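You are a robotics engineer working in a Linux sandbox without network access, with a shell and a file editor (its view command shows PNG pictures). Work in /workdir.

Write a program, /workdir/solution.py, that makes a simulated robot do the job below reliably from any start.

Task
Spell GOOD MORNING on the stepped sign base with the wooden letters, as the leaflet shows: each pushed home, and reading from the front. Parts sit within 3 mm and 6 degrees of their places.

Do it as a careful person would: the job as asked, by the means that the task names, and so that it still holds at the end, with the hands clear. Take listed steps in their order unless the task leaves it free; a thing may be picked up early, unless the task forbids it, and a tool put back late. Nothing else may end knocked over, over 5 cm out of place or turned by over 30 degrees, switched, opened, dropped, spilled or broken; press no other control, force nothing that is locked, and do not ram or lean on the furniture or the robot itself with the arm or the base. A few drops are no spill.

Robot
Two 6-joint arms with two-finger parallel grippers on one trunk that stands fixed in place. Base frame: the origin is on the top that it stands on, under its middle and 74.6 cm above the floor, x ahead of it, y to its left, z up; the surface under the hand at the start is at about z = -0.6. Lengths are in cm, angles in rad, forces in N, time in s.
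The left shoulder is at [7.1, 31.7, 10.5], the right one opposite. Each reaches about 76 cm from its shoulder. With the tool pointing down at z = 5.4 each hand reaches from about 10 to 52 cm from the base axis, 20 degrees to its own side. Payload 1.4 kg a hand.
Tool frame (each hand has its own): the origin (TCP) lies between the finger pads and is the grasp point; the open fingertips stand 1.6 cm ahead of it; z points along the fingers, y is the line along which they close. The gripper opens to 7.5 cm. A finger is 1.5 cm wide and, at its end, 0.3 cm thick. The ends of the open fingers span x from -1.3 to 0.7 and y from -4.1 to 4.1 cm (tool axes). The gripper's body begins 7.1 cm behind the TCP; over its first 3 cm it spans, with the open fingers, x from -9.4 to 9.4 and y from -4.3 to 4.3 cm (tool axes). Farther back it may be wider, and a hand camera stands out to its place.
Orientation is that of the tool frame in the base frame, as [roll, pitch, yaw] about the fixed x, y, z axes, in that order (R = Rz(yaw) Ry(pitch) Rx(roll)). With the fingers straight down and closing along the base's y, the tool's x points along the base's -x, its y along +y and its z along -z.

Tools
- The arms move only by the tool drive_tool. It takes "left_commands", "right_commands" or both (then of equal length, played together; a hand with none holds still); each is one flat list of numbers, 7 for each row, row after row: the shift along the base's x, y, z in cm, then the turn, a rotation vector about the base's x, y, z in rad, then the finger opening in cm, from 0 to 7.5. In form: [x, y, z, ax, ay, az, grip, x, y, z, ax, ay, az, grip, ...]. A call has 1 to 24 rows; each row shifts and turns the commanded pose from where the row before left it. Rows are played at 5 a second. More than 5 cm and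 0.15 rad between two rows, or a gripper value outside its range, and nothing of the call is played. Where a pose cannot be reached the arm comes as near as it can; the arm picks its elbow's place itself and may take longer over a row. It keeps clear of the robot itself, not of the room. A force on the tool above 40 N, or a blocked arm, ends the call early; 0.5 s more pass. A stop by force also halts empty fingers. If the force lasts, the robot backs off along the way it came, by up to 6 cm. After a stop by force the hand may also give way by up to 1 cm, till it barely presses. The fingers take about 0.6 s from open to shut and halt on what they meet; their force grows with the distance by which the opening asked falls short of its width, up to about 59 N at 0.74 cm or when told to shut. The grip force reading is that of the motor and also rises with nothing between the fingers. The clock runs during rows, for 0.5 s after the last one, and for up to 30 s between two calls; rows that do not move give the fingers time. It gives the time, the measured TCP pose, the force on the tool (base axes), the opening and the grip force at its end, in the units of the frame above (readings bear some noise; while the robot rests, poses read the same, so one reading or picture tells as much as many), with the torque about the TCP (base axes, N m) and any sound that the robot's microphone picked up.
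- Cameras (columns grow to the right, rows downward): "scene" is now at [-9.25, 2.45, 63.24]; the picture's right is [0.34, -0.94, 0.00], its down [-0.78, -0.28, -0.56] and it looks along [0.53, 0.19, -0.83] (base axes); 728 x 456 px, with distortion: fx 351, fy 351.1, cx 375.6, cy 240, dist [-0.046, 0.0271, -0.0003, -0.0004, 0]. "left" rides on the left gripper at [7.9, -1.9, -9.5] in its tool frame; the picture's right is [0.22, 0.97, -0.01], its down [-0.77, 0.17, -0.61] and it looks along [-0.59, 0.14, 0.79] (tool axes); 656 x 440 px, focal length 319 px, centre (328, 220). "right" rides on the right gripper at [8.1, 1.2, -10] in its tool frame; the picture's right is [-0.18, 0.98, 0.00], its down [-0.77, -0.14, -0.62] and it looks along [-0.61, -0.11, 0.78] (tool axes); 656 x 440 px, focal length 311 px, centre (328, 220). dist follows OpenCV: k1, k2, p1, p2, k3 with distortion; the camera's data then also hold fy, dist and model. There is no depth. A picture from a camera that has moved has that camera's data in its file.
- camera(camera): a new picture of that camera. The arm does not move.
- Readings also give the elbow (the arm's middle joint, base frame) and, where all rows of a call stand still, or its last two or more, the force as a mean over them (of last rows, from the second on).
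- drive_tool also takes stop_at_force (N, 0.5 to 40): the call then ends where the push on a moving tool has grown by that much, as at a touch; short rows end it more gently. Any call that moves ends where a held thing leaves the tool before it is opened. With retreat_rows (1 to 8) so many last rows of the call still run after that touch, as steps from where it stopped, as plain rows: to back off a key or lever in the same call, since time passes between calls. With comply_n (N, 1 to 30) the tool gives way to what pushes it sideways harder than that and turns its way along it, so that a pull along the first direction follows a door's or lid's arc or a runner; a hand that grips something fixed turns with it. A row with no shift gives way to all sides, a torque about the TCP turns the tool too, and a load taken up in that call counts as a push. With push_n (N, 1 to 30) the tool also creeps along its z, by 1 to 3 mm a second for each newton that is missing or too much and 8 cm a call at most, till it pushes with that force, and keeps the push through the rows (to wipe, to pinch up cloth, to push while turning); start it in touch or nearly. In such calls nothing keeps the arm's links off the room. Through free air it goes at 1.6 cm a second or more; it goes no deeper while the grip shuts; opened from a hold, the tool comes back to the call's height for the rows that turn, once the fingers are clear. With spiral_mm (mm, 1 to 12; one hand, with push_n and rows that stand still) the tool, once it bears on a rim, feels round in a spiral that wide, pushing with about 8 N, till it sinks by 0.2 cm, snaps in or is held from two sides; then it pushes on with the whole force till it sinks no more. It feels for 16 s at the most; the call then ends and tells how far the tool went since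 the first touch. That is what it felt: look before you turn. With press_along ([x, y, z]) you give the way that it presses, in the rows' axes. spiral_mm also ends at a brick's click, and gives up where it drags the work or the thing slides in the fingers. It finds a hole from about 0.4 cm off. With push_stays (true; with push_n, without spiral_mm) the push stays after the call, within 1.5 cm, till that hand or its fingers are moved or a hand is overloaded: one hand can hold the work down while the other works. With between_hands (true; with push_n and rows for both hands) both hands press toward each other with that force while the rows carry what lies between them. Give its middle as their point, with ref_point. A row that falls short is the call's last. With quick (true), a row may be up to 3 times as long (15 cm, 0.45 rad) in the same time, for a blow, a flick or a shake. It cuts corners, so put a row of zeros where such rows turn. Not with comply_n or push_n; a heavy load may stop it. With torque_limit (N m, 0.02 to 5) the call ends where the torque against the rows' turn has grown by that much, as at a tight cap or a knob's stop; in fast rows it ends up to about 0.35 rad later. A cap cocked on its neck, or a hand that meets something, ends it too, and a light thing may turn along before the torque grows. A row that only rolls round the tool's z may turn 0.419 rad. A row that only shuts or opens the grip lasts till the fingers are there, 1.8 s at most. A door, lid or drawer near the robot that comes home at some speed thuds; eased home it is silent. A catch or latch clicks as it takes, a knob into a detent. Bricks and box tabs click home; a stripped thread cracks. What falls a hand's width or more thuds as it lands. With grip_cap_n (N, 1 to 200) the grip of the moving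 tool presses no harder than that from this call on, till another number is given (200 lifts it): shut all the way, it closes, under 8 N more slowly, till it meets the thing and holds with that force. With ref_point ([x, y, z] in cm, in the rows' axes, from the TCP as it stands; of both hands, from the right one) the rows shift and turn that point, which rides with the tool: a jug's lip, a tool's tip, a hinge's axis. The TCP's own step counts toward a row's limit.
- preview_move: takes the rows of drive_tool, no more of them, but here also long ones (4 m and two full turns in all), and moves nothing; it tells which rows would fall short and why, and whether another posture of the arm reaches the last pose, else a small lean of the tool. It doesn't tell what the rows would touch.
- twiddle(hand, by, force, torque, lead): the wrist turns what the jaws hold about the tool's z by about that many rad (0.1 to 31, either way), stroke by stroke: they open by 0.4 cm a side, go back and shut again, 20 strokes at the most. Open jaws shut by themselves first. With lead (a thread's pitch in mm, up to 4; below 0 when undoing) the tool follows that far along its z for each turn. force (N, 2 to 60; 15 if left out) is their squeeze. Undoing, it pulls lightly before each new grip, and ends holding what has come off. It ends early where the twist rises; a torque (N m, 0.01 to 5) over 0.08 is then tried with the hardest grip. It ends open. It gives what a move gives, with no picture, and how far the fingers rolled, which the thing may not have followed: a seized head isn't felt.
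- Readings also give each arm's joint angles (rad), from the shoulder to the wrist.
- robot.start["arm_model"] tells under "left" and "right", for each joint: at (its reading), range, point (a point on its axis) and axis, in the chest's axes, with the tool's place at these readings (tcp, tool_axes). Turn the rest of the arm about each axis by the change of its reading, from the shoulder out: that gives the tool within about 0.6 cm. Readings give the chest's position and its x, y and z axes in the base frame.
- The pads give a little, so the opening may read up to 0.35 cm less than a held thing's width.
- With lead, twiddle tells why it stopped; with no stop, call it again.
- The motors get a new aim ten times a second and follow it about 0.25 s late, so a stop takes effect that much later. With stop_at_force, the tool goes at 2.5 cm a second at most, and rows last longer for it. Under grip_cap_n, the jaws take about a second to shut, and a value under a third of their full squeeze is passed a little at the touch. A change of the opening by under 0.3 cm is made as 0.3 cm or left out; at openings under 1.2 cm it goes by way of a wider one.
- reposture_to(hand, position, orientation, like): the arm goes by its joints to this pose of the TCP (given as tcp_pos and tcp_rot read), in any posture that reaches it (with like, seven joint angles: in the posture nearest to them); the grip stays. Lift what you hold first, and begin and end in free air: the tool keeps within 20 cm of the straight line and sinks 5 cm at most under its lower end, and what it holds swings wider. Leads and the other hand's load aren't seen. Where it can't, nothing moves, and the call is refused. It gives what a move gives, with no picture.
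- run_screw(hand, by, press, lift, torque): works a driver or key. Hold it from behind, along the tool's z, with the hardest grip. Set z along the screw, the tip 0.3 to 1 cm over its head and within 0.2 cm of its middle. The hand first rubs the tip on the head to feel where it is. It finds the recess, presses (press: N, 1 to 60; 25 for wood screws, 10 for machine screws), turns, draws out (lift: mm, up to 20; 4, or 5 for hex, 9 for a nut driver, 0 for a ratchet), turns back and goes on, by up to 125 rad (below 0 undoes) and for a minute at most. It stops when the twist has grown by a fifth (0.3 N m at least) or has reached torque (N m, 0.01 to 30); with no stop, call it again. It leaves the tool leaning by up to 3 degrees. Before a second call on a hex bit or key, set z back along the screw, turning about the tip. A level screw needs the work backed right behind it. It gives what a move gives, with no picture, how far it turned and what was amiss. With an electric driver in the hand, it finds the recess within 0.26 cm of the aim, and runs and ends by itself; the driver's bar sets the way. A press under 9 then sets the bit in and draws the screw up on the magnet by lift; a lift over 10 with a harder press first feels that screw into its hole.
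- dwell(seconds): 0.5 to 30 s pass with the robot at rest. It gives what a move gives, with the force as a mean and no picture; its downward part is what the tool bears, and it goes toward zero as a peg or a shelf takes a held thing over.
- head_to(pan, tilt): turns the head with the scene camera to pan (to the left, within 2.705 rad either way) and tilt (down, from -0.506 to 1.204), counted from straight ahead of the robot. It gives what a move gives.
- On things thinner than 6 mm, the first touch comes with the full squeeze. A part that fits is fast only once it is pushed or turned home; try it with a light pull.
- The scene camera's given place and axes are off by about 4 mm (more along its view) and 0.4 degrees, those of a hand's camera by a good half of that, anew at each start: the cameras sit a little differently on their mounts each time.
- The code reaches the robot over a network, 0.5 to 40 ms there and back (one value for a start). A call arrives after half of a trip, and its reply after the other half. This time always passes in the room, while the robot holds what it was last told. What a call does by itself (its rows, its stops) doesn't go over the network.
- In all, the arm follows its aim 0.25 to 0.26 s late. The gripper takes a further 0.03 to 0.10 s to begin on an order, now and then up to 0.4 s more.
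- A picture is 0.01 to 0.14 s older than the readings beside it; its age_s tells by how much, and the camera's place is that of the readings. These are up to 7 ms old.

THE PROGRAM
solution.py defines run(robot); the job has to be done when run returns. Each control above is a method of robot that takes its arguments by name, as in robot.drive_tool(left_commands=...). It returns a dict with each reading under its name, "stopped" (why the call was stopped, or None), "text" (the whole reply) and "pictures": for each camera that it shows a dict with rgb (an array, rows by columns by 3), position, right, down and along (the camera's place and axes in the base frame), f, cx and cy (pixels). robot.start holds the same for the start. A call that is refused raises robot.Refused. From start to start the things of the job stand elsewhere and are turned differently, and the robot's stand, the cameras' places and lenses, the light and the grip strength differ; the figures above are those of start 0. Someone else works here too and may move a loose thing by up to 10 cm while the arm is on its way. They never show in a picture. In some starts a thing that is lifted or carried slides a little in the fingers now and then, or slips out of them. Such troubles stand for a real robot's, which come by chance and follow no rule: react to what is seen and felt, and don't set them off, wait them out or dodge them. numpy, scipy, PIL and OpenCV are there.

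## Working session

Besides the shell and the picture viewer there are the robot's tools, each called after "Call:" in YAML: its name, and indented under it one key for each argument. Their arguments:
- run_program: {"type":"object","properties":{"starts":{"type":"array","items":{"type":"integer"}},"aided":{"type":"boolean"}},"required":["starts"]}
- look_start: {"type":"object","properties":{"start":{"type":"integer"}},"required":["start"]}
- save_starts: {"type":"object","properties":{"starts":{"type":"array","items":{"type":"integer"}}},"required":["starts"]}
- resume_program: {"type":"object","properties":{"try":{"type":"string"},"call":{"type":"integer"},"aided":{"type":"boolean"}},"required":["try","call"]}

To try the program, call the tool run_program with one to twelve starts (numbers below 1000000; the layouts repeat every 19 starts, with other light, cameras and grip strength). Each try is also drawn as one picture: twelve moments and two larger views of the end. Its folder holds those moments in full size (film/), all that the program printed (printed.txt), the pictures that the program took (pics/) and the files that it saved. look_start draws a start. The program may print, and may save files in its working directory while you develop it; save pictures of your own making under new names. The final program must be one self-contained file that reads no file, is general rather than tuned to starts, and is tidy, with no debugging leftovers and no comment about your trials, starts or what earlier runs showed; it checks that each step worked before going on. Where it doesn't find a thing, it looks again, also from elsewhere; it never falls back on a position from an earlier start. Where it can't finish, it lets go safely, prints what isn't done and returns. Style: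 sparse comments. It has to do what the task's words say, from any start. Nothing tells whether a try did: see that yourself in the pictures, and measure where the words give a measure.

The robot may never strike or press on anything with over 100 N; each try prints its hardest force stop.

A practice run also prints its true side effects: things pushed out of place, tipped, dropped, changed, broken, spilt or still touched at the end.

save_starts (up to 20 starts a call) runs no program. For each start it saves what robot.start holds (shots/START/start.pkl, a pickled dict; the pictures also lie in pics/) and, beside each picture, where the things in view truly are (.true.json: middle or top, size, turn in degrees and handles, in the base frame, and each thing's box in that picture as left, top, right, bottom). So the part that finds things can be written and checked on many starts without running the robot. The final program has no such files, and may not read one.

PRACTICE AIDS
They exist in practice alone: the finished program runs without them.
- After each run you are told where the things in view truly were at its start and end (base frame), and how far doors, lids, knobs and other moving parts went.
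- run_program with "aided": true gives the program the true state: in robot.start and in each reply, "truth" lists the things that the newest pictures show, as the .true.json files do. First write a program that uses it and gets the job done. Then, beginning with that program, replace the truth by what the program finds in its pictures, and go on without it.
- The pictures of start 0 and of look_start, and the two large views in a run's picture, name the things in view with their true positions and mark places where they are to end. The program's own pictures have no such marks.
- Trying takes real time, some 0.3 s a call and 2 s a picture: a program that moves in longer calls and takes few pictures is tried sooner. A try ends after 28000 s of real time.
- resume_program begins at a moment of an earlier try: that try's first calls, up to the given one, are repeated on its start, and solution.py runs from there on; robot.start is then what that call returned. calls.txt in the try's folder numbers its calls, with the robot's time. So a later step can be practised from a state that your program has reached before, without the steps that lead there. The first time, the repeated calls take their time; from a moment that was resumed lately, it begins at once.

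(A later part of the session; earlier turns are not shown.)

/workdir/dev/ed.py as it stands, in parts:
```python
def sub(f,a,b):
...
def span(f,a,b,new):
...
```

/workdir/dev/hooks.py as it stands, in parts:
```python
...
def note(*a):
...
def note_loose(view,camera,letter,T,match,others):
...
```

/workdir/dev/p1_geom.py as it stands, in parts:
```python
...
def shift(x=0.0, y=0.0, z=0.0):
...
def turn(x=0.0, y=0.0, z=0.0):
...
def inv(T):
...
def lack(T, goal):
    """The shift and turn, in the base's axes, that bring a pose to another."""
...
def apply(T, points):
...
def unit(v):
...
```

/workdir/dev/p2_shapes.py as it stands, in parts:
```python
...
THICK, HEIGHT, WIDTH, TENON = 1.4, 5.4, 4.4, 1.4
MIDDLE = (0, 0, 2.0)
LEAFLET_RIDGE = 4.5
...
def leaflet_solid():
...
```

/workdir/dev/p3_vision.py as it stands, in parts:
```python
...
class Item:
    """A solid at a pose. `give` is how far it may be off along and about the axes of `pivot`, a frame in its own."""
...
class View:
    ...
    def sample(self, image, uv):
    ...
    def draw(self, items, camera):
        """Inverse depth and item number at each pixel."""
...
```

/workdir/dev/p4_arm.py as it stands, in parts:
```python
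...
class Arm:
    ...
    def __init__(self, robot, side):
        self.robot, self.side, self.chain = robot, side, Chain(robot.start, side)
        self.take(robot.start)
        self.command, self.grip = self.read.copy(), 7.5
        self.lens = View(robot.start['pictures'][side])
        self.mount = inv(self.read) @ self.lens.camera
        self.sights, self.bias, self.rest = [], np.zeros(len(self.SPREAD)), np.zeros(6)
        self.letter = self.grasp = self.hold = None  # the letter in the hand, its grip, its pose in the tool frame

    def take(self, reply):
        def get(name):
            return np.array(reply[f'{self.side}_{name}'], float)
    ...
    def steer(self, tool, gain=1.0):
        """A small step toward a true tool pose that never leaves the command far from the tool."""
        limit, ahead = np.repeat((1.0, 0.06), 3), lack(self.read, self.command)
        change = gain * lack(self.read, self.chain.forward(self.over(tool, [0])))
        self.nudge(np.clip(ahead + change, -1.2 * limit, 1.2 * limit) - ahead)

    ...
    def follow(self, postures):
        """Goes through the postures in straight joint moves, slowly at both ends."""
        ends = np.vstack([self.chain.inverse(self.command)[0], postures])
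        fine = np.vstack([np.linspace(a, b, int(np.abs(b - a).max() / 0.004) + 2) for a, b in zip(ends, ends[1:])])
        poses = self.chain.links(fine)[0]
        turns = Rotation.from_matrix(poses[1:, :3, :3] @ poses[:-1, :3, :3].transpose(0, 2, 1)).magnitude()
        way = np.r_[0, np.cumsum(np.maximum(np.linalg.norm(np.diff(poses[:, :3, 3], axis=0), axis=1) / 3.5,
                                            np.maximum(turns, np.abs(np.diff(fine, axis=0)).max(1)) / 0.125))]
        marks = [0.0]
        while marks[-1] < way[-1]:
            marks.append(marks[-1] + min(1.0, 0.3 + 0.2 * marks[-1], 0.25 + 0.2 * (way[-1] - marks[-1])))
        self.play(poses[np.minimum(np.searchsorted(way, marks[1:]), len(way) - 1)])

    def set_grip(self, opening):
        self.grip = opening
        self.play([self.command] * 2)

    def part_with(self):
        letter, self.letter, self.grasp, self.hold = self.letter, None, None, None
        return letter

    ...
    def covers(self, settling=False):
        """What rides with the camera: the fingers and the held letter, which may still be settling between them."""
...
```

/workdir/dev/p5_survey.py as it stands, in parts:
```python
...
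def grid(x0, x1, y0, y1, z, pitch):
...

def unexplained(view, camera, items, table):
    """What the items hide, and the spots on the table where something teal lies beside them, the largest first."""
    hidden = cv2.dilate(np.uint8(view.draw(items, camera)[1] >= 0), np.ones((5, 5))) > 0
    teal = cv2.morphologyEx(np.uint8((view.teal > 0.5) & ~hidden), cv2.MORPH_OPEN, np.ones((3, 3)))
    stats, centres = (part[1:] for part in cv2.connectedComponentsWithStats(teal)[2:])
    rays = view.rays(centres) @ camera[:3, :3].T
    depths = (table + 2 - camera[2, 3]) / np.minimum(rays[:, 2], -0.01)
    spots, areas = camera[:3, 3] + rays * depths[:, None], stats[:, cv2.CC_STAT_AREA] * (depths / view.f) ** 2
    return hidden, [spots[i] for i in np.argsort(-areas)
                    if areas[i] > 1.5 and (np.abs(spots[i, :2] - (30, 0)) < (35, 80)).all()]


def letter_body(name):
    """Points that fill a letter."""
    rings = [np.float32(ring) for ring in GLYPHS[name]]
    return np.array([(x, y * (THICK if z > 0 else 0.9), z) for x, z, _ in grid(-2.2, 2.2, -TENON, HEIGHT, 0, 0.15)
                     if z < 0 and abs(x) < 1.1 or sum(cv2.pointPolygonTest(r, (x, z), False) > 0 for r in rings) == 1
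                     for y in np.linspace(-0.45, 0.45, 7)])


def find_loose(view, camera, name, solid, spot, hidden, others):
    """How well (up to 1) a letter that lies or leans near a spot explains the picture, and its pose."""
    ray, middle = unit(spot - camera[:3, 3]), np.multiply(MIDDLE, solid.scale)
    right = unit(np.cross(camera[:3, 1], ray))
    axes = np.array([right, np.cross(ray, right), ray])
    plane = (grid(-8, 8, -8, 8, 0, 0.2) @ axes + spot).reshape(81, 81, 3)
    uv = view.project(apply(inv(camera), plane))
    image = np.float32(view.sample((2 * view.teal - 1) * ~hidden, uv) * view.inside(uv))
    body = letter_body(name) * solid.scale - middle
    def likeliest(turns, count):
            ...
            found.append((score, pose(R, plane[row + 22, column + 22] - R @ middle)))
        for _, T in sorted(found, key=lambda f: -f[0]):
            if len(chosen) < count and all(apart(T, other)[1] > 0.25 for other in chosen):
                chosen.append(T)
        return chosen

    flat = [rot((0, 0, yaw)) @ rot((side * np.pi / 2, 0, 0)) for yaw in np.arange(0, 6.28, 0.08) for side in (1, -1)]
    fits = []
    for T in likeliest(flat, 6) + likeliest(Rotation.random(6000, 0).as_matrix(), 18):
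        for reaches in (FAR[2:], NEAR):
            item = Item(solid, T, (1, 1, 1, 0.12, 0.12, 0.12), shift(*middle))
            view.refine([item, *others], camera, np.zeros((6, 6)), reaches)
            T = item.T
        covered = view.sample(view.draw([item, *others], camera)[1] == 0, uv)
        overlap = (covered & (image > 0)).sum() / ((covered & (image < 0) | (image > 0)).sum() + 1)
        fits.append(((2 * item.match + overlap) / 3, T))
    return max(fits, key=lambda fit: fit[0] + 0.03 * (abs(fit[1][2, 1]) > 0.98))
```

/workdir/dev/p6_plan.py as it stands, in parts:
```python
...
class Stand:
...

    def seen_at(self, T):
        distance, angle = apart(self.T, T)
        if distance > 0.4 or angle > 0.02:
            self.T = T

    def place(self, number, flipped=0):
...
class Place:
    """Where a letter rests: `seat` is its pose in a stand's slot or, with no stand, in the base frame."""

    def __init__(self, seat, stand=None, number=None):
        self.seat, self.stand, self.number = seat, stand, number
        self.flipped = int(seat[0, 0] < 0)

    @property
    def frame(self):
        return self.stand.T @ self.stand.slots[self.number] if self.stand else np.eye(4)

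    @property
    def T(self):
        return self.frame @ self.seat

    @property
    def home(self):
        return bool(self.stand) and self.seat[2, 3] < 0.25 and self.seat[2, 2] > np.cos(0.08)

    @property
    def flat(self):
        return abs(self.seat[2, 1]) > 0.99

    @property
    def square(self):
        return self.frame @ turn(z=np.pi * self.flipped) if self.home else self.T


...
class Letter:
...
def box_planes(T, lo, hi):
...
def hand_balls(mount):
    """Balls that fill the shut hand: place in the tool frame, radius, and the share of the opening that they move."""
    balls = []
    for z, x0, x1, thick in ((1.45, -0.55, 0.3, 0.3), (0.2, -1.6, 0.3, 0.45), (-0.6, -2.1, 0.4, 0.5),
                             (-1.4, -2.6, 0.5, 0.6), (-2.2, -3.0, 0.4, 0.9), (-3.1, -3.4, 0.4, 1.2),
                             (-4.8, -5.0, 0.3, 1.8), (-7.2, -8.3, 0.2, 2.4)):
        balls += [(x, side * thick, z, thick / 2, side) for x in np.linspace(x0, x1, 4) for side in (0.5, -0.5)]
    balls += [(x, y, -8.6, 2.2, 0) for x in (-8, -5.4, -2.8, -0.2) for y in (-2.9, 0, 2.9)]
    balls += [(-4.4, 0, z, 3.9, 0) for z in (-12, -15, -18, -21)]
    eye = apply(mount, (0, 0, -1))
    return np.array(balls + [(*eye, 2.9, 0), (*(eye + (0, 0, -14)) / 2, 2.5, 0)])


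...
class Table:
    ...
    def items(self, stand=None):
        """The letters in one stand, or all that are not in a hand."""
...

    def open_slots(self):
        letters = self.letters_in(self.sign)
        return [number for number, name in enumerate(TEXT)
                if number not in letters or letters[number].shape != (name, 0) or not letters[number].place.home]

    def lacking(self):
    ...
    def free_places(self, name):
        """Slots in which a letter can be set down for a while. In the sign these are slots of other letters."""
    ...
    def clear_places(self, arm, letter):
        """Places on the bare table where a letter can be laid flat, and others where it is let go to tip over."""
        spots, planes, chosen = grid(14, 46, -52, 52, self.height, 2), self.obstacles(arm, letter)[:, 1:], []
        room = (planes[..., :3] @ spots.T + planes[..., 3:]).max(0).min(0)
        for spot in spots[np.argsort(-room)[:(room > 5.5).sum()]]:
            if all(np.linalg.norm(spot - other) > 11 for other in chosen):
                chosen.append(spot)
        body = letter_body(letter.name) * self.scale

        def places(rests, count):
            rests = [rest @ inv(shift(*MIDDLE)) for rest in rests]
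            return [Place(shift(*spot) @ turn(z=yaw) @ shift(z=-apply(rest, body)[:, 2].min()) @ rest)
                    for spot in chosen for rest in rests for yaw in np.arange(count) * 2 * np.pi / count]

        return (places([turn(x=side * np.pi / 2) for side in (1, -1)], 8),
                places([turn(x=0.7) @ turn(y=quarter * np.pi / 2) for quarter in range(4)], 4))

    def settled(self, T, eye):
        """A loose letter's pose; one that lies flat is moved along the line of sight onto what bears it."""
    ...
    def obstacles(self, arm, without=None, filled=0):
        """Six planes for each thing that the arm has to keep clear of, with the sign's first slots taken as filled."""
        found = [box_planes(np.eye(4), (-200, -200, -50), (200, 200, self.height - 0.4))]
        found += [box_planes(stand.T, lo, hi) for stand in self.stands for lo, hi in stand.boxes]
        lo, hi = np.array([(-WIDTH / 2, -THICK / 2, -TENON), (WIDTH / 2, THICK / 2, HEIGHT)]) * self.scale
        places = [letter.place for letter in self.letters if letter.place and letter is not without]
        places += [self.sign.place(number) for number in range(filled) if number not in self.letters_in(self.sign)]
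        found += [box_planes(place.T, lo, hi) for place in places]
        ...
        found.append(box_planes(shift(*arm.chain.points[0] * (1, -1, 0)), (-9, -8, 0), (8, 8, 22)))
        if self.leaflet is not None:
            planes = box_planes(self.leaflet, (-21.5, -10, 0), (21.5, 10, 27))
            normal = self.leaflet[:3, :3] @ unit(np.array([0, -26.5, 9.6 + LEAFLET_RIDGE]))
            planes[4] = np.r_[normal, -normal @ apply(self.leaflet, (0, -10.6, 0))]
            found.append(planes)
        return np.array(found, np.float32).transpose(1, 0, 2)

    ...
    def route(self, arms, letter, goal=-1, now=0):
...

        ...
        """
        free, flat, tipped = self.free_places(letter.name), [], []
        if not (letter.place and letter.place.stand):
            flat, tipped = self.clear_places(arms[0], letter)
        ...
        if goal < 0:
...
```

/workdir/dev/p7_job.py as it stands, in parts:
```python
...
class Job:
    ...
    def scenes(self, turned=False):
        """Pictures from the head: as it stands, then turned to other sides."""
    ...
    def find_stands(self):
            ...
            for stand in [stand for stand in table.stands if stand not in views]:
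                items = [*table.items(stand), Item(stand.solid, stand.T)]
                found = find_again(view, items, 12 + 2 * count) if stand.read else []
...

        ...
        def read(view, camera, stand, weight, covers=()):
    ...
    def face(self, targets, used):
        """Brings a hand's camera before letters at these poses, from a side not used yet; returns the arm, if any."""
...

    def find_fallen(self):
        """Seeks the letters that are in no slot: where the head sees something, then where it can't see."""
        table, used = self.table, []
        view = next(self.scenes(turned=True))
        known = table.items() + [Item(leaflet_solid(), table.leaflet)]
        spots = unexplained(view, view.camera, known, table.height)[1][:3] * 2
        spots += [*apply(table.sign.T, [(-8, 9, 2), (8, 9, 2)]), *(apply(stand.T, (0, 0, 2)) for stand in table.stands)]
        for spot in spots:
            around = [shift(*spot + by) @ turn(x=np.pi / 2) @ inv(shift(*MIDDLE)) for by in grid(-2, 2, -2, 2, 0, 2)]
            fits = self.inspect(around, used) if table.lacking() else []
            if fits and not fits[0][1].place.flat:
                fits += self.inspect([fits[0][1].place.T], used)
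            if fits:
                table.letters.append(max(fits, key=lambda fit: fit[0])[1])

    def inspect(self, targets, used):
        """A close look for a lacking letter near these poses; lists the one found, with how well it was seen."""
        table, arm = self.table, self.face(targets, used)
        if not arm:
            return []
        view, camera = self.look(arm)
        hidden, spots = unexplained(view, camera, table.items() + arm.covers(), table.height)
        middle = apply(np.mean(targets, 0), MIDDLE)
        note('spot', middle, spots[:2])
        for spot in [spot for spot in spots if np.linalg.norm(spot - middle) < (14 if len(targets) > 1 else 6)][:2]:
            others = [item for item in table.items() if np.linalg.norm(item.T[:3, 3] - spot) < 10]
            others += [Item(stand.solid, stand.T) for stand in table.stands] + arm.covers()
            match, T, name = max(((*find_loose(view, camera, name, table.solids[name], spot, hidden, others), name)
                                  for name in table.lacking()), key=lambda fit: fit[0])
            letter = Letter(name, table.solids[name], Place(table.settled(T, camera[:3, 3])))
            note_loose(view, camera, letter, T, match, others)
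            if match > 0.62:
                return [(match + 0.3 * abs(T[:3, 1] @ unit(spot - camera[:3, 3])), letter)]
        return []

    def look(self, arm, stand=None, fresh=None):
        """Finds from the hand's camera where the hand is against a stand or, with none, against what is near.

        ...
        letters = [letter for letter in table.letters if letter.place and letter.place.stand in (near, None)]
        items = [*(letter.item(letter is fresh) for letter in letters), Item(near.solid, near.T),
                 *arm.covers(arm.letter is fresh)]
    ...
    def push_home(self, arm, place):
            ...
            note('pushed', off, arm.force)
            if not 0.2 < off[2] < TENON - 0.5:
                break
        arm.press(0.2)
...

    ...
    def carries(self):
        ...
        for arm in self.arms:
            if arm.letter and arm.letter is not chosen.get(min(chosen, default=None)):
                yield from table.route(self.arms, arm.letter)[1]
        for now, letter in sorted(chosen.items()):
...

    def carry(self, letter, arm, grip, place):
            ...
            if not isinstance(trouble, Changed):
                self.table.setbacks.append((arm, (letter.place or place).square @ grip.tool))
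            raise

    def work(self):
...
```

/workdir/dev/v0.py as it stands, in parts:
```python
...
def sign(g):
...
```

```bash
cd /workdir; cat dev/show.py; cat dev/judge.py; cat dev/state.py; cat dev/t16.py
```

```text
import sys,glob,pickle,cv2,numpy as np
from ld import sheet,load
d=glob.glob(f'/workdir/runs/{sys.argv[1]}*')[0]; L=pickle.load(open(d+'/looks.pkl','rb')); I=[]
args=[a for a in sys.argv[2:] if '=' not in a]; opt=dict(a.split('=') for a in sys.argv[2:] if '=' in a)
k=float(opt.get('k',1)); import os; F=dict(zip([l['tag'] for l in pickle.load(open(d+'/log.pkl','rb')) if l['kind']=='pic'],[f for f in sorted(glob.glob(d+'/pics/*.png'),key=lambda f:int(os.path.basename(f).split('_')[0])) if not os.path.basename(f).startswith('000')]))
for n in [min(F,key=lambda k:abs(k-int(a))) for a in args]:
    im=cv2.imread(F[n]); im=cv2.resize((255*(im/255.)**.8).astype(np.uint8),None,fx=k,fy=k,interpolation=cv2.INTER_CUBIC)
    for m,uv,ok in L:
        if m==n and 'raw' not in opt:
            for u,o in zip(uv,ok): cv2.circle(im,tuple(np.rint(((u+.5)*k-.5)*16).astype(int).tolist()),12,(0,255,0) if o else (255,0,255),-1,cv2.LINE_AA,4)
    x,y,w,h=[int(int(a)*k) for a in opt.get('crop','0,0,656,440').split(',')]
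    im=np.ascontiguousarray(im[y:y+h,x:x+w]); cv2.putText(im,str(n),(4,16),0,.55,(0,255,255),2); I.append(im)
sheet(I,min(len(I),int(opt.get('n',2))))
# summarises runs from their notes
import sys,glob,re
for a in sys.argv[1:]:
  for d in sorted(glob.glob(f'/workdir/runs/{a}*')):
    t=open(d+'/notes.txt').read(); out=[]
    for c in t.split(' CARRY ')[1:]:
        held=[float(x) for x in re.findall(r'held ([\d.]+)',c)]; m=[float(x) for x in re.findall(r' m ([\d.]+)',c)]; fr=re.findall(r'fresh ([\d.]+)',c)
        e=c.count('] enter'); mm=min(m+[.99]); f=float((fr+[0])[0])
        out.append(c[0]+c[2]+(' e%d'%e)*(e>9)+(' m%02d'%(100*mm))*(mm<.68)+(' f%02d'%(100*f))*(f<.68)+''.join(' s%02d>%02d'%(100*float(a),100*float(b)) for a,b in re.findall(r'SLID\? (\S+) (\S+)',c)[:4]))
    print(d.split('/')[-1],re.findall(r'scale (\S+)',t)[:1],re.findall(r'read (\S+)',t),'|'.join(out),re.findall(r'(\d+)\] (?:TROUBLE|doubted) (.{0,40})',t))
# replays a logged run up to call N and returns its globals and job
import sys,glob,os,pickle,gc
os.environ['OPENBLAS_NUM_THREADS']='1'
from ld import *
def state(run,N,src=None):
    d=glob.glob(f'/workdir/runs/{run}*')[0]
    src=open(src or d+'/solution.py').read()
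    L=pickle.load(open(d+'/log.pkl','rb')); P={p['tag']:p for p in load(d+'/log.pkl')}
    class Fake:
        class Refused(Exception): pass
        start=L[0]['o']; n=0
        def __getattr__(s,name):
            def f(**kw):
                s.n+=1
                if s.n>min(N,len(L)-1): raise SystemExit('end')
                l=L[s.n]
                if (name=='camera')!=(l['kind']=='pic'): print('diverged at',s.n); raise SystemExit()
                return dict(pictures={l['cam']:P[l['tag']]}) if name=='camera' else l['o']
            return f
    os.makedirs('/workdir/tmp/replay',exist_ok=True);os.chdir('/workdir/tmp/replay')
    G={};exec(compile(src,'solution','exec'),G);J=[];init=G['Job'].__init__
    G['Job'].__init__=lambda s,r:(init(s,r),J.append(s))[0]
    try: G['run'](Fake())
    except SystemExit: pass
    os.chdir('/workdir/dev'); G['job']=J[0]; return G
# planner test for fallen letters
from t7 import *
rng=np.random.default_rng(int(sys.argv[1])); ok=0
for l in range(19):
    arms,tb=world(l); t0=time.time()
    now=int(rng.integers(11))
    for n in range(now): tb.letters[n]=Letter(TEXT[n],tb.solids[TEXT[n]],tb.sign.place(n))
    src=tb.blocks[rng.integers(2)].place(int(rng.integers(9))).T[:3,3]; dst=tb.sign.place(now).T[:3,3]
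    for k in range(999):
        p=src+(dst-src)*rng.random()+rng.normal(0,4,3); L=Letter(TEXT[now],tb.solids[TEXT[now]],None)
        R_=turn(z=rng.random()*6.28)@turn(x=rng.choice([-1,1])*np.pi/2)@inv(shift(*MIDDLE))
        onb=any((np.abs(apply(inv(b.T),p))[:2]<(8,10)).all() for b in tb.blocks)
        T=shift(p[0],p[1],tb.height+(.7+2*onb)*tb.scale)@R_
        pl=tb.obstacles(arms[0]); b=apply(T,letter_body(L.name)[::11]*tb.scale)
        room=(pl[:,1:,:3]@b[b[:,2]>T[2,3]+.4].T+pl[:,1:,3:]).max(0).min()
        if room>0: break
    L.place=Place(T); tb.letters.append(L)
    c,way=tb.route(arms,L,now,now); ok+=c<999
    print(l,L.name,now,apply(T,MIDDLE),'room %.1f cost %.0f t %.0f'%(room,c,time.time()-t0),[f"{a.side[0]} c{g.cost:.0f} {np.degrees(np.arccos(-g.tool[2,2])):.0f} {'SLR'[tb.stands.index(p.stand)]+str(p.number) if p.stand else np.round(p.T[:2,3])}" for _,a,g,p in way])
print(ok)
arms,tb=world(5)
for mid,n,u,nm in (((35.3,24.05,1.2),(0,-1,0),(-.99,0,-.12),'G'),((28.9,23.85,1.2),(0,-1,0),(.99,0,-.12),'O'),((35,24.05,2.8),(0,1,0),(0,0,-1),'I')):
    n,u=unit(np.array(n,float)),unit(np.array(u,float));L=Letter(nm,tb.solids[nm],Place(pose(np.array([np.cross(n,u),n,u]).T,np.add(mid,(0,0,.4)))@inv(shift(*MIDDLE))))
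    for goal in (0,-1):
        t0=time.time();c,way=tb.route(arms,L,goal,0)
        print(nm,'cost %.0f t %.0f'%(c,time.time()-t0),[f"{a.side[0]} c{g.cost:.0f} {np.degrees(np.arccos(-g.tool[2,2])):.0f} {'SLR'[tb.stands.index(p.stand)]+str(p.number) if p.stand else np.round(p.T[:2,3])}" for _,a,g,p in way])
```

```bash
cd /workdir; grep -n "stopped" runs/016_start24/notes.txt | cut -c1-200; grep -B22 "stopped" runs/016_start24/notes.txt | cut -c1-190 | head -60; sed -n '/^\[110\] CARRY/,/^\[116\] TROUBLE/p' runs/016_start24/notes.txt | cut -c1-200
```

```text
585:[434] TROUBLE the left arm was stopped: stopped in row 4 (left hand): the force on the tool passed its limit at 45 N (the readings are from after the stop); the commanded pose is now the measured 
624:[463] TROUBLE the left arm was stopped: stopped in row 3 (left hand): the force on the tool passed its limit at 45 N (the readings are from after the stop); the commanded pose is now the measured 
663:[492] TROUBLE the left arm was stopped: stopped in row 3 (left hand): the force on the tool passed its limit at 43 N (the readings are from after the stop); the commanded pose is now the measured 
[419]   look l m 0.72 n 925 surprise [ 0.03   0.051 -0.023 -0.003  0.001 -0.005]
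[419] fresh 0.618 166 [28.654 23.34  -0.242 -0.608 -1.866  1.853]
[419] fresh 0.639 77 [35.514 24.589  1.352  0.23  -1.664  0.209]
[419] pick off [-0.153  0.066 -0.143 -0.003 -0.001  0.003]
[420] closed 1.270
[421]   look l m 0.72 n 853 surprise [ 0.009 -0.005  0.033 -0.    -0.001  0.   ] held 0.64 57 [ 0.023 -0.043 -0.019 -0.005  0.001  0.002]
[421] fresh 0.653 169 [28.65  23.343 -0.241 -0.607 -1.87   1.853]
[421] hold [-0.132 -0.043 -0.032 -0.005 -0.001  0.002]
[422] path margin 0.100
[424]   look l m 0.73 n 672 surprise [ 0.009 -0.075 -0.003 -0.001  0.005  0.006] held 0.42 72 [ 0. -0.  0. -0.  0. -0.]
[424] fresh 0.000 0 [28.65  23.343 -0.241 -0.607 -1.87   1.853]
[424] SLID? 0.416 0.712 [ 0.12  -0.006 -0.114 -0.     0.023 -0.   ]
[426]   look l m 0.76 n 339 surprise [ 0.027  0.036 -0.037 -0.     0.002 -0.004] held 0.69 73 [-0. -0.  0. -0.  0.  0.]
[426] fresh 0.000 0 [28.65  23.343 -0.241 -0.607 -1.87   1.853]
[426] enter [ 0.039 -0.007  2.517 -0.     0.001  0.005] lag 0.269 (0, 0)
[427] enter [-0.021  0.054  2.    -0.     0.003 -0.002] lag 0.116 (0, 0)
[428] enter [ 0.005 -0.08   1.795 -0.003 -0.004 -0.001] lag 0.280 (0, 0)
[429] enter [ 0.045  0.052  1.327  0.002 -0.003  0.001] lag 0.179 (0, 0)
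[430] enter [ 0.065 -0.045  0.88  -0.002  0.002  0.002] lag 0.088 (0, 0)
[431] enter [-0.005 -0.01   0.591 -0.003  0.001  0.003] lag 0.158 (0, 0)
[432] pushed [-0.065 -0.044  0.751 -0.003  0.017  0.004] [-5.4  3.8 16.5]
[433] pushed [-0.095  0.005  0.759 -0.     0.028  0.006] [-9.2  8.1 26.7]
[434] TROUBLE the left arm was stopped: stopped in row 4 (left hand): the force on the tool passed its limit at 45 N (the readings are from after the stop); the commanded pose is now the mea
--
[443] path margin 1.338
[446]   look l m 0.75 n 626 surprise [ 0.046 -0.087  0.018 -0.003 -0.001  0.001] held 0.69 73 [-0. -0.  0.  0. -0. -0.]
[446] fresh 0.000 0 [28.657 23.467 -0.16   1.579 -0.418 -0.598]
[448]   look l m 0.80 n 320 surprise [ 0.043  0.09  -0.01  -0.002  0.002 -0.001] held 0.69 73 [-0. -0.  0.  0.  0.  0.]
[448] fresh 0.000 0 [28.657 23.467 -0.16   1.579 -0.418 -0.598]
[448] enter [ 0.078 -0.213  1.528 -0.021 -0.023 -0.007] lag -0.686 (0, 0)
[449] enter [ 0.022 -0.169  1.475 -0.009 -0.014 -0.001] lag -0.683 (0, 0)
[450] enter [-0.001 -0.007  1.093  0.005  0.005  0.001] lag -0.714 (0, 0)
[451] enter [-0.051 -0.011  0.891 -0.001  0.005  0.001] lag -0.566 (0, 0)
[452] enter [-0.027 -0.042  0.666 -0.     0.005  0.002] lag -0.434 (0, 0)
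[453] pushed [-0.219 -0.024  1.001 -0.004  0.034  0.002] [-5.3  6.  21.5]
[455]   look l m 0.79 n 306 surprise [-0.101 -0.065 -0.103  0.005  0.003 -0.   ] held 0.64 73 [-0. -0.  0. -0.  0.  0.]
[455] fresh 0.000 0 [28.657 23.467 -0.16   1.579 -0.418 -0.598]
[455] unloaded [-0.063 -0.126  0.97  -0.008  0.036  0.007]
[457]   look l m 0.80 n 317 surprise [-0.037 -0.031 -0.028  0.001 -0.001 -0.002] held 0.65 73 [-0. -0. -0.  0. -0. -0.]
[457] fresh 0.000 0 [28.657 23.467 -0.16   1.579 -0.418 -0.598]
[457] enter [-0.012 -0.024  1.535  0.004  0.022  0.006] lag -0.800 (0, 0)
[458] enter [ 0.046 -0.036  1.276  0.002  0.003  0.004] lag -0.691 (0, 0)
[459] enter [ 0.166 -0.117  1.125 -0.006 -0.003 -0.001] lag -0.470 (0, 0)
[460] enter [ 0.007 -0.06   0.771 -0.002 -0.002 -0.002] lag -0.460 (0, 0)
[461] pushed [-0.035 -0.124  0.625 -0.004  0.009  0.   ] [-7.7  5.9 20.6]
[462] pushed [-0.051 -0.043  0.569  0.002  0.022  0.005] [-9.2  9.8 31.8]
[463] TROUBLE the left arm was stopped: stopped in row 3 (left hand): the force on the tool passed its limit at 45 N (the readings are from after the stop); the commanded pose is now the mea
--
[472] path margin 1.335
[475]   look l m 0.75 n 654 surprise [ 0.026 -0.098  0.033 -0.003  0.002  0.004] held 0.59 73 [-0. -0.  0.  0. -0. -0.]
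[475] fresh 0.000 0 [28.709 23.432 -0.253 -0.613 -1.855  1.855]
[477]   look l m 0.78 n 324 surprise [ 0.002  0.025 -0.029  0.001  0.001 -0.003] held 0.60 73 [-0. -0.  0. -0.  0.  0.]
[477] fresh 0.000 0 [28.709 23.432 -0.253 -0.613 -1.855  1.855]
[477] enter [-0.002 -0.022  1.778 -0.001 -0.017 -0.003] lag -0.412 (0, 0)
[478] enter [ 0.05  -0.062  1.354 -0.006 -0.004  0.004] lag -0.486 (0, 0)
[479] enter [-0.13   0.022  0.989 -0.003  0.001 -0.001] lag -0.497 (0, 0)
[480] enter [ 0.026 -0.088  0.704 -0.001  0.001  0.001] lag -0.421 (0, 0)
[481] pushed [-0.144 -0.048  0.912 -0.004  0.03   0.002] [-9.8  4.5 19.1]
[483]   look l m 0.81 n 304 surprise [-0.05  -0.034 -0.083  0.004  0.001 -0.001] held 0.62 73 [ 0. -0.  0. -0. -0. -0.]
[483] fresh 0.000 0 [28.709 23.432 -0.253 -0.613 -1.855  1.855]
[110] CARRY O left w 6.7 axis [-0.435 -0.9   -0.   ] from None to None
[110] path margin 1.048
[112]   look l m 0.74 n 475 surprise [-0.023 -0.092 -0.115 -0.    -0.001 -0.001]
[112] fresh 0.723 161 [30.11  24.172  3.339  1.323 -1.908 -0.268]
[112] fresh 0.623 114 [34.209 24.64   1.421  0.301 -1.659  0.295]
[114]   look l m 0.75 n 651 surprise [-0.002 -0.079 -0.055  0.    -0.002  0.002]
[114] fresh 0.754 77 [30.146 24.199  3.298  1.291 -1.906 -0.277]
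[114] fresh 0.615 83 [34.305 24.615  1.294  0.308 -1.664  0.312]
[116]   look l m 0.68 n 625 surprise [ 0.051 -0.038 -0.004  0.002  0.001 -0.003]
[116] fresh 0.340 69 [29.93  24.169  3.408  1.29  -2.008 -0.32 ]
[116] fresh 0.624 59 [34.305 24.733  1.339  0.34  -1.651  0.355]
[116] TROUBLE the O is not where it was seen
```

```bash
cd /workdir/dev; grep -n "CARRY" ../runs/016_start24/notes.txt | awk -F'[][]' '$2>380' | cut -c1-150; python show.py 016_start24 426 455 438 116 114 112 n=3 && echo ok
```

```text
518:[388] CARRY M left w 1.4 axis [ 0.  0. -1.] from (0, 7) to (0, 4, 0)
555:[413] CARRY G left w 1.4 axis [-0.783  0.    -0.622] from None to (0, 6, 1)
601:[443] CARRY G left w 1.4 axis [-0.783  0.    -0.622] from None to (0, 6, 1)
640:[472] CARRY G left w 1.4 axis [-0.783  0.    -0.622] from None to (0, 6, 1)
680:[501] CARRY G left w 1.4 axis [-0.783  0.    -0.622] from None to (0, 6, 1)
757:[564] CARRY G left w 1.4 axis [ 0.  0. -1.] from (0, 6) to (0, 0, 0)
784:[586] CARRY M left w 4.3 axis [-0.    -0.783 -0.622] from None to (0, 4, 1)
811:[612] CARRY O left w 1.4 axis [ 0.  0. -1.] from (2, 2) to (0, 5, 0)
834:[634] CARRY R right w 1.4 axis [-0.296  0.    -0.955] from (1, 1) to (0, 6, 0)
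859:[660] CARRY N left w 1.4 axis [ 0.149  0.    -0.989] from (2, 8) to (0, 7, 0)
882:[684] CARRY I right w 1.4 axis [ 0.296  0.    -0.955] from (1, 4) to (0, 8, 1)
905:[709] CARRY N left w 1.4 axis [ 0.296  0.    -0.955] from (2, 6) to (0, 9, 0)
927:[732] CARRY G right w 1.4 axis [-0.296  0.    -0.955] from (1, 6) to (0, 10, 0)
ok
```

View /workdir/tmp/a.png

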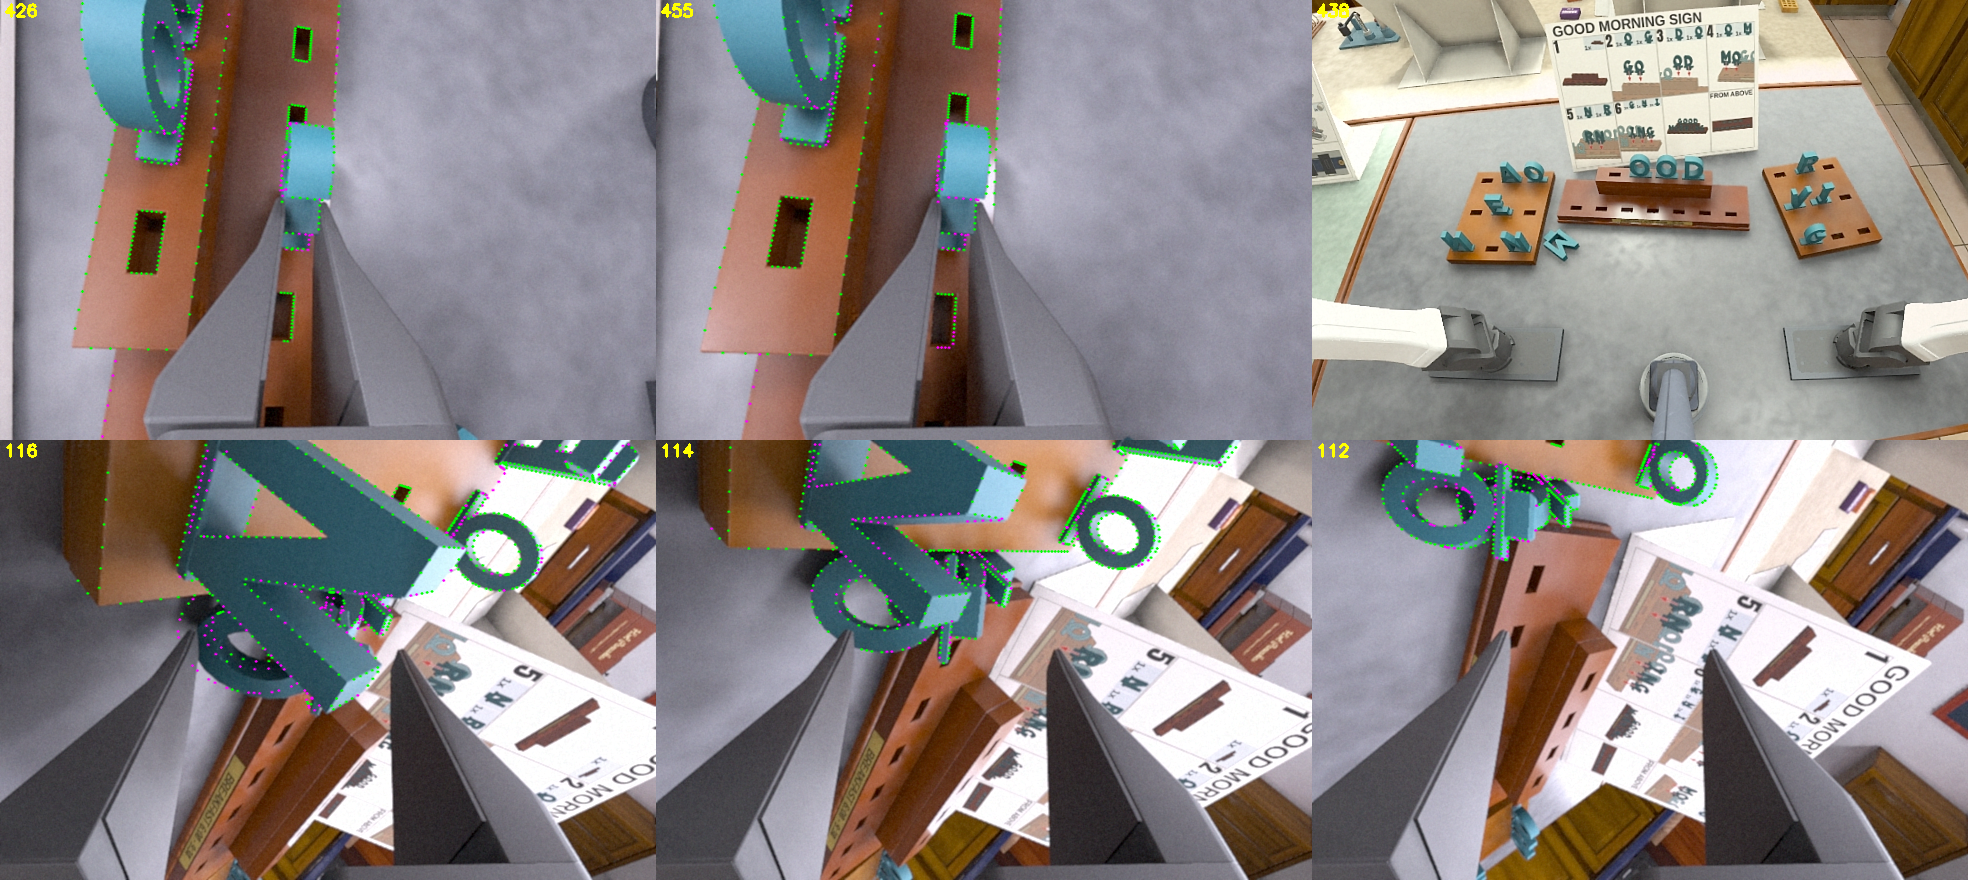

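```bash
cd /workdir/dev; cat > /tmp/e.py <<'EOF'
from ed import *
sub('p4_arm.py','''        limit, ahead = np.repeat((1.0, 0.06), 3), lack(self.read, self.command)
''','''        limit, ahead = np.array([1.3, 1.3, 1.9, 0.07, 0.07, 0.07]), lack(self.read, self.command)
''')
sub('p4_arm.py','np.clip(ahead + change, -1.2 * limit, 1.2 * limit)','np.clip(ahead + change, -limit, limit)')
sub('p4_arm.py','''len(way) - 1)])

''','''len(way) - 1)])
        if (np.abs(lack(self.read, self.command)) > (0.55, 0.55, 0.75, 0.02, 0.02, 0.02)).any():
            self.command = self.read  # more than the joints ever trail: the robot has cut the command short

''')
sub('p4_arm.py','''its pose in the tool frame

''','''its pose in the tool frame
        self.misses = 0  # how often the letter, held as it is, would not go into a slot

''')
sub('p4_arm.py','''        letter, self.letter, self.grasp, self.hold = self.letter, None, None, None
''','''        letter, self.letter, self.grasp, self.hold, self.misses = self.letter, None, None, None, 0
''')
span('p5_survey.py','def unexplained','def letter_body','''def unexplained(view, camera, items, stands, table):
    """What the items hide, and the spots where something teal lies beside them, the largest first."""
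    hidden = cv2.dilate(np.uint8(view.draw(items, camera)[1] >= 0), np.ones((5, 5))) > 0
    teal = cv2.morphologyEx(np.uint8((view.teal > 0.5) & ~hidden), cv2.MORPH_OPEN, np.ones((3, 3)))
    stats, centres = (part[1:] for part in cv2.connectedComponentsWithStats(teal)[2:])
    rays = view.rays(centres) @ camera[:3, :3].T
    depths = np.minimum((table + 1.5 - camera[2, 3]) / np.minimum(rays[:, 2], -0.01),
                        1 / np.maximum(view.sample(view.draw(stands, camera)[0], centres), 1e-3) - 1.8)
    spots, areas = camera[:3, 3] + rays * depths[:, None], stats[:, cv2.CC_STAT_AREA] * (depths / view.f) ** 2
    return hidden, [spots[i] for i in np.argsort(-areas)
                    if areas[i] > 1.5 and (np.abs(spots[i, :2] - (30, 0)) < (35, 80)).all()]


''')
sub('p5_survey.py','def find_loose(view, camera, name, solid, spot, hidden, others):','def find_loose(view, camera, name, solid, spot, hidden, others, guesses):')
sub('p5_survey.py','for T in likeliest(flat, 6) +','for T in guesses + likeliest(flat, 6) +')
sub('p6_plan.py','''(-7.2, -8.3, 0.2, 2.4)):''','''(-7.1, -8.8, 0.2, 2.4)):''')
sub('p6_plan.py','''        spots, planes, chosen = grid(14, 46, -52, 52, self.height, 2), self.obstacles(arm, letter)[:, 1:], []
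''','''        sides = [stand.T[1, 3] for stand in self.stands]  # beyond the outer stands the table may end
        spots = grid(16, 46, min(sides) - 5, max(sides) + 5, self.height, 2)
        planes, chosen = self.obstacles(arm, letter)[:, 1:], []
''')
sub('p6_plan.py','''        free, flat, tipped = self.free_places(letter.name), [], []
''','''        fits = not any(arm.letter is letter and arm.misses > 1 for arm in arms)
        free, flat, tipped = self.free_places(letter.name) * fits, [], []
''')
span('p7_job.py','    def find_fallen','    def look(','''    def find_fallen(self):
        """Seeks the letters that are in no slot: where the head sees something, then where it can't see."""
        table, used = self.table, []
        view = next(self.scenes(turned=True))
        spots = table.strays(view, view.camera)[1][:3] * 2
        spots += [*apply(table.sign.T, [(-8, 9, 2), (8, 9, 2)]), *(apply(stand.T, (0, 0, 2)) for stand in table.stands)]
        for spot in spots:
            letter = table.lacking() and self.inspect(spot, [], used)
            if letter and not letter.place.flat:
                letter = self.inspect(apply(letter.place.T, MIDDLE), [letter.place.T], used) or letter
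            if letter:
                table.letters.append(letter)

    def inspect(self, spot, guesses, used):
        """A close look for a lacking letter near a spot, or at a guessed pose; returns it if it is seen well."""
        around = [shift(*spot + by) @ turn(x=np.pi / 2) @ inv(shift(*MIDDLE)) for by in grid(-2, 2, -2, 2, 0, 2)]
        table, arm = self.table, self.face(guesses or around, used)
        if not arm:
            return None
        view, camera = self.look(arm)
        hidden, spots = table.strays(view, camera, arm.covers())
        note('spot', spot, spots[:2])
        for at in [spot] if guesses else [at for at in spots if np.linalg.norm(at - spot) < 14][:2]:
            others = [item for item in table.items() if np.linalg.norm(item.T[:3, 3] - at) < 10]
            others += [stand.item for stand in table.stands] + arm.covers()
            match, T, name = max(((*find_loose(view, camera, name, table.solids[name], at, hidden, others, guesses), name)
                                  for name in table.lacking()), key=lambda fit: fit[0])
            letter = Letter(name, table.solids[name], Place(table.settled(T, camera[:3, 3])))
            note_loose(view, camera, letter, T, match, others)
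            if match > 0.68:
                return letter
        return None

''')
sub('p6_plan.py','''    def seen_at(self, T):''','''    @property
    def item(self):
        return Item(self.solid, self.T)

    def seen_at(self, T):''')
sub('p6_plan.py','''    def open_slots(self):''','''    def strays(self, view, camera, covers=()):
        known = [*self.items(), Item(leaflet_solid(), self.leaflet), *covers]
        return unexplained(view, camera, known, [stand.item for stand in self.stands], self.height)

    def open_slots(self):''')
s=open('p7_job.py').read().replace('Item(stand.solid, stand.T)','stand.item').replace('Item(near.solid, near.T)','near.item');open('p7_job.py','w').write(s)
sub('p7_job.py','''        items = [*(letter.item(letter is fresh) for letter in letters), near.item,
                 *arm.covers(arm.letter is fresh)]
''','''        items = [*(letter.item(letter is fresh) for letter in letters), near.item, *arm.covers(arm.letter is fresh)]
''')
sub('p7_job.py','''            if not 0.2 < off[2] < TENON - 0.5:
''','''            if not 0.2 < off[2] < TENON - 0.5 or np.linalg.norm(arm.force) > 24:
''')
sub('p7_job.py','''            if arm.letter and arm.letter is not chosen.get(min(chosen, default=None)):
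''','''            if arm.letter and (arm.misses > 1 or arm.letter is not chosen.get(min(chosen, default=None))):
''')
sub('p7_job.py','''                self.table.setbacks.append((arm, (letter.place or place).square @ grip.tool))
''','''                self.table.setbacks.append((arm, (letter.place or place).square @ grip.tool))
                arm.misses += bool(arm.letter)
''')
sub('p6_plan.py','''        if self.leaflet is not None:
            planes = box_planes(self.leaflet, (-21.5, -10, 0), (21.5, 10, 27))
            normal = self.leaflet[:3, :3] @ unit(np.array([0, -26.5, 9.6 + LEAFLET_RIDGE]))
            planes[4] = np.r_[normal, -normal @ apply(self.leaflet, (0, -10.6, 0))]
            found.append(planes)
        return np.array(found, np.float32)''','''        leaflet = box_planes(self.leaflet, (-21.5, -10, 0), (21.5, 10, 27))
        normal = self.leaflet[:3, :3] @ unit(np.array([0, -26.5, 9.6 + LEAFLET_RIDGE]))
        leaflet[4] = np.r_[normal, -normal @ apply(self.leaflet, (0, -10.6, 0))]
        return np.array([*found, leaflet], np.float32)''')
EOF
PYTHONPATH=. python /tmp/e.py && sh build.sh e_drop.py && cat t7.py t10.py; (timeout 550 python t10.py 1 > /tmp/t10.txt 2>&1 &  timeout 550 python t16.py 1 > /tmp/t16.txt 2>&1; wait); cut -c1-200 /tmp/t10.txt; cut -c1-160 /tmp/t16.txt
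```

```text
from sol import *
import pickle,sys
np.set_printoptions(precision=2,suppress=True,linewidth=160)
W=pickle.load(open('/workdir/tmp/layouts.pkl','rb'))
W[2]['blocks'][1]=shift(26.5,51.5,-.55)@turn(z=np.radians(-106));W[4]['blocks'][1]=shift(27.9,-53.6,-.55)@turn(z=np.radians(-85))
class R: pass
def world(l):
    w=W[l]; r=R(); r.start=shot(l); arms=[Arm(r,s) for s in('left','right')]
    tb=Table(w['scale'],-.55,w['sign'],w['leaflet']);[tb.add_block(T) for T in sorted(w['blocks'],key=lambda T:-T[1,3])]
    for b,occ in zip(tb.blocks,([0,1,2,3,4,6,8],[0,1,2,3,4,6,7])):
        for n in occ: tb.letters.append(Letter('N',tb.solids['N'],b.place(n)))
    return arms,tb
from t7 import *
rng=np.random.default_rng(int(sys.argv[1]))
for l in range(19):
    arms,tb=world(l); t0=time.time()
    tb.letters=[Letter(str(n),tb.solids[n],L.place.stand.place(L.place.number,int(rng.random()<.4))) for L,n in zip(tb.letters,rng.permutation(list('ADEGGIMNNOOORV')))]
    j=Job.__new__(Job);j.arms=arms;j.table=tb;out=[]
    for L,a,g,p in j.carries():
        L.place=p;out.append(f"{L.name}{a.side[0]}{'*' if g.width>1.6 else ''}{'SLR'[tb.stands.index(p.stand)]}{p.number}")
    print(l,len(out),tb.open_slots(),'%.0f'%(time.time()-t0),' '.join(out) if len(out)>12 else '')
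0 12 [] 9 
1 12 [] 10 
2 12 [] 9 
3 15 [] 16 GlS6 GrS0 OlL7 OrS1 OlL7 OrS2 DrS3 MlS4 OlS5 RlL0 RlS6 NrS7 IrS8 NrS9 GrS10
4 14 [] 12 GlS4 GrS0 OrS1 OrS2 DlL5 DrS3 MlS4 OrS5 RrS6 NrS7 IrS8 NlL8 NrS9 GrS10
5 12 [] 7 
6 11 [] 3 
7 12 [] 7 
8 11 [] 7 
9 12 [] 7 
10 11 [] 4 
11 13 [] 9 GrS7 GlS0 OlS1 OrS2 DrS3 MrS10 MlS4 OlS5 RlS6 NlS7 IrS8 NlS9 GrS10
12 12 [] 7 
13 12 [] 8 
14 12 [] 11 
15 11 [] 10 
16 12 [] 7 
17 12 [] 12 
18 11 [] 4 
0 O 5 [22.9  -7.6   0.13] room 3.3 cost 29 t 4 ['l c4 86 [20.  9.]', 'l c4 60 L7', 'l c0 17 S5']
1 O 2 [28.63 45.93  2.01] room 0.5 cost 35 t 4 ['l c6 90 [22. 13.]', 'l c4 60 L7', 'l c0 17 S2']
2 O 1 [40.68 45.1   0.1 ] room 3.0 cost 30 t 4 ['l c4 86 [19. -7.]', 'l c4 60 L7', 'l c0 9 S1']
3 O 5 [ 30.38 -25.32   0.12] room 1.0 cost 18 t 3 ['r c4 60 R8', 'r c0 9 S5']
4 O 5 [ 29.13 -17.19   0.13] room 0.9 cost 30 t 3 ['r c4 95 [ 24. -21.]', 'r c4 60 R8', 'r c0 9 S5']
5 N 7 [25.68 26.46  2.09] room 1.1 cost 26 t 3 ['l c4 60 L3', 'l c0 0 S7']
6 O 1 [27.49 34.65  2.06] room 1.1 cost 36 t 3 ['l c6 90 [20. 13.]', 'l c4 60 S9', 'r c0 26 S1']
7 M 4 [ 30.   -14.83   2.1 ] room 1.1 cost 36 t 5 ['r c6 90 [20.  7.]', 'l c4 60 S10', 'l c0 17 S4']
8 D 3 [ 15.56 -18.75   0.1 ] room 1.1 cost 37 t 3 ['r c4 77 [ 20. -13.]', 'l c4 52 S9', 'l c0 9 L2', 'l c0 17 S3']
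9 O 5 [36.36 -0.44  0.13] room 1.7 cost 32 t 4 ['r c4 77 [ 22. -43.]', 'r c4 60 R8', 'r c0 17 S5']
10 G 0 [35.59 -7.24  0.14] room 0.9 cost 33 t 4 ['r c6 90 [22.  9.]', 'l c4 60 L7', 'l c0 9 S0']
11 O 1 [ 43.85 -13.48   0.11] room 4.0 cost 31 t 4 ['r c4 95 [ 26. -22.]', 'r c4 60 S10', 'l c0 26 S1']
12 N 7 [ 32.2  -18.54   0.13] room 0.6 cost inf t 3 []
13 O 5 [ 42.44 -40.49   0.14] room 0.2 cost 36 t 4 ['r c4 86 [ 23. -38.]', 'r c4 52 R8', 'r c0 17 S5']
14 O 5 [ 31.39 -31.68   0.14] room 2.5 cost 34 t 3 ['r c4 86 [ 20. -38.]', 'r c4 52 L5', 'l c0 17 S5']
15 O 5 [25.1  39.99  0.13] room 2.5 cost 31 t 3 ['l c4 86 [17.  9.]', 'l c4 60 L7', 'l c0 0 S5']
16 I 8 [33.29 40.05  0.15] room 0.8 cost 42 t 3 ['l c7 60 [18. 48.]', 'l c4 52 S8']
17 M 4 [35.57 42.93  2.05] room 0.5 cost inf t 4 []
18 O 1 [21.3 40.6  0.1] room 3.6 cost 27 t 3 ['l c4 60 S3', 'l c0 9 S1']
17
G cost 43 t 3 ['l c5 60 S1', 'l c0 17 S0']
G cost 42 t 8 ['l c5 60 S1', 'l c0 17 L5']
O cost inf t 3 []
O cost 43 t 8 ['l c5 95 [20.  3.]']
I cost 43 t 3 ['r c7 129 [ 20. -37.]', 'r c4 60 S6', 'l c0 9 S0']
I cost 41 t 7 ['r c7 129 [ 20. -37.]', 'r c4 60 S6', 'l c0 0 L5']
```

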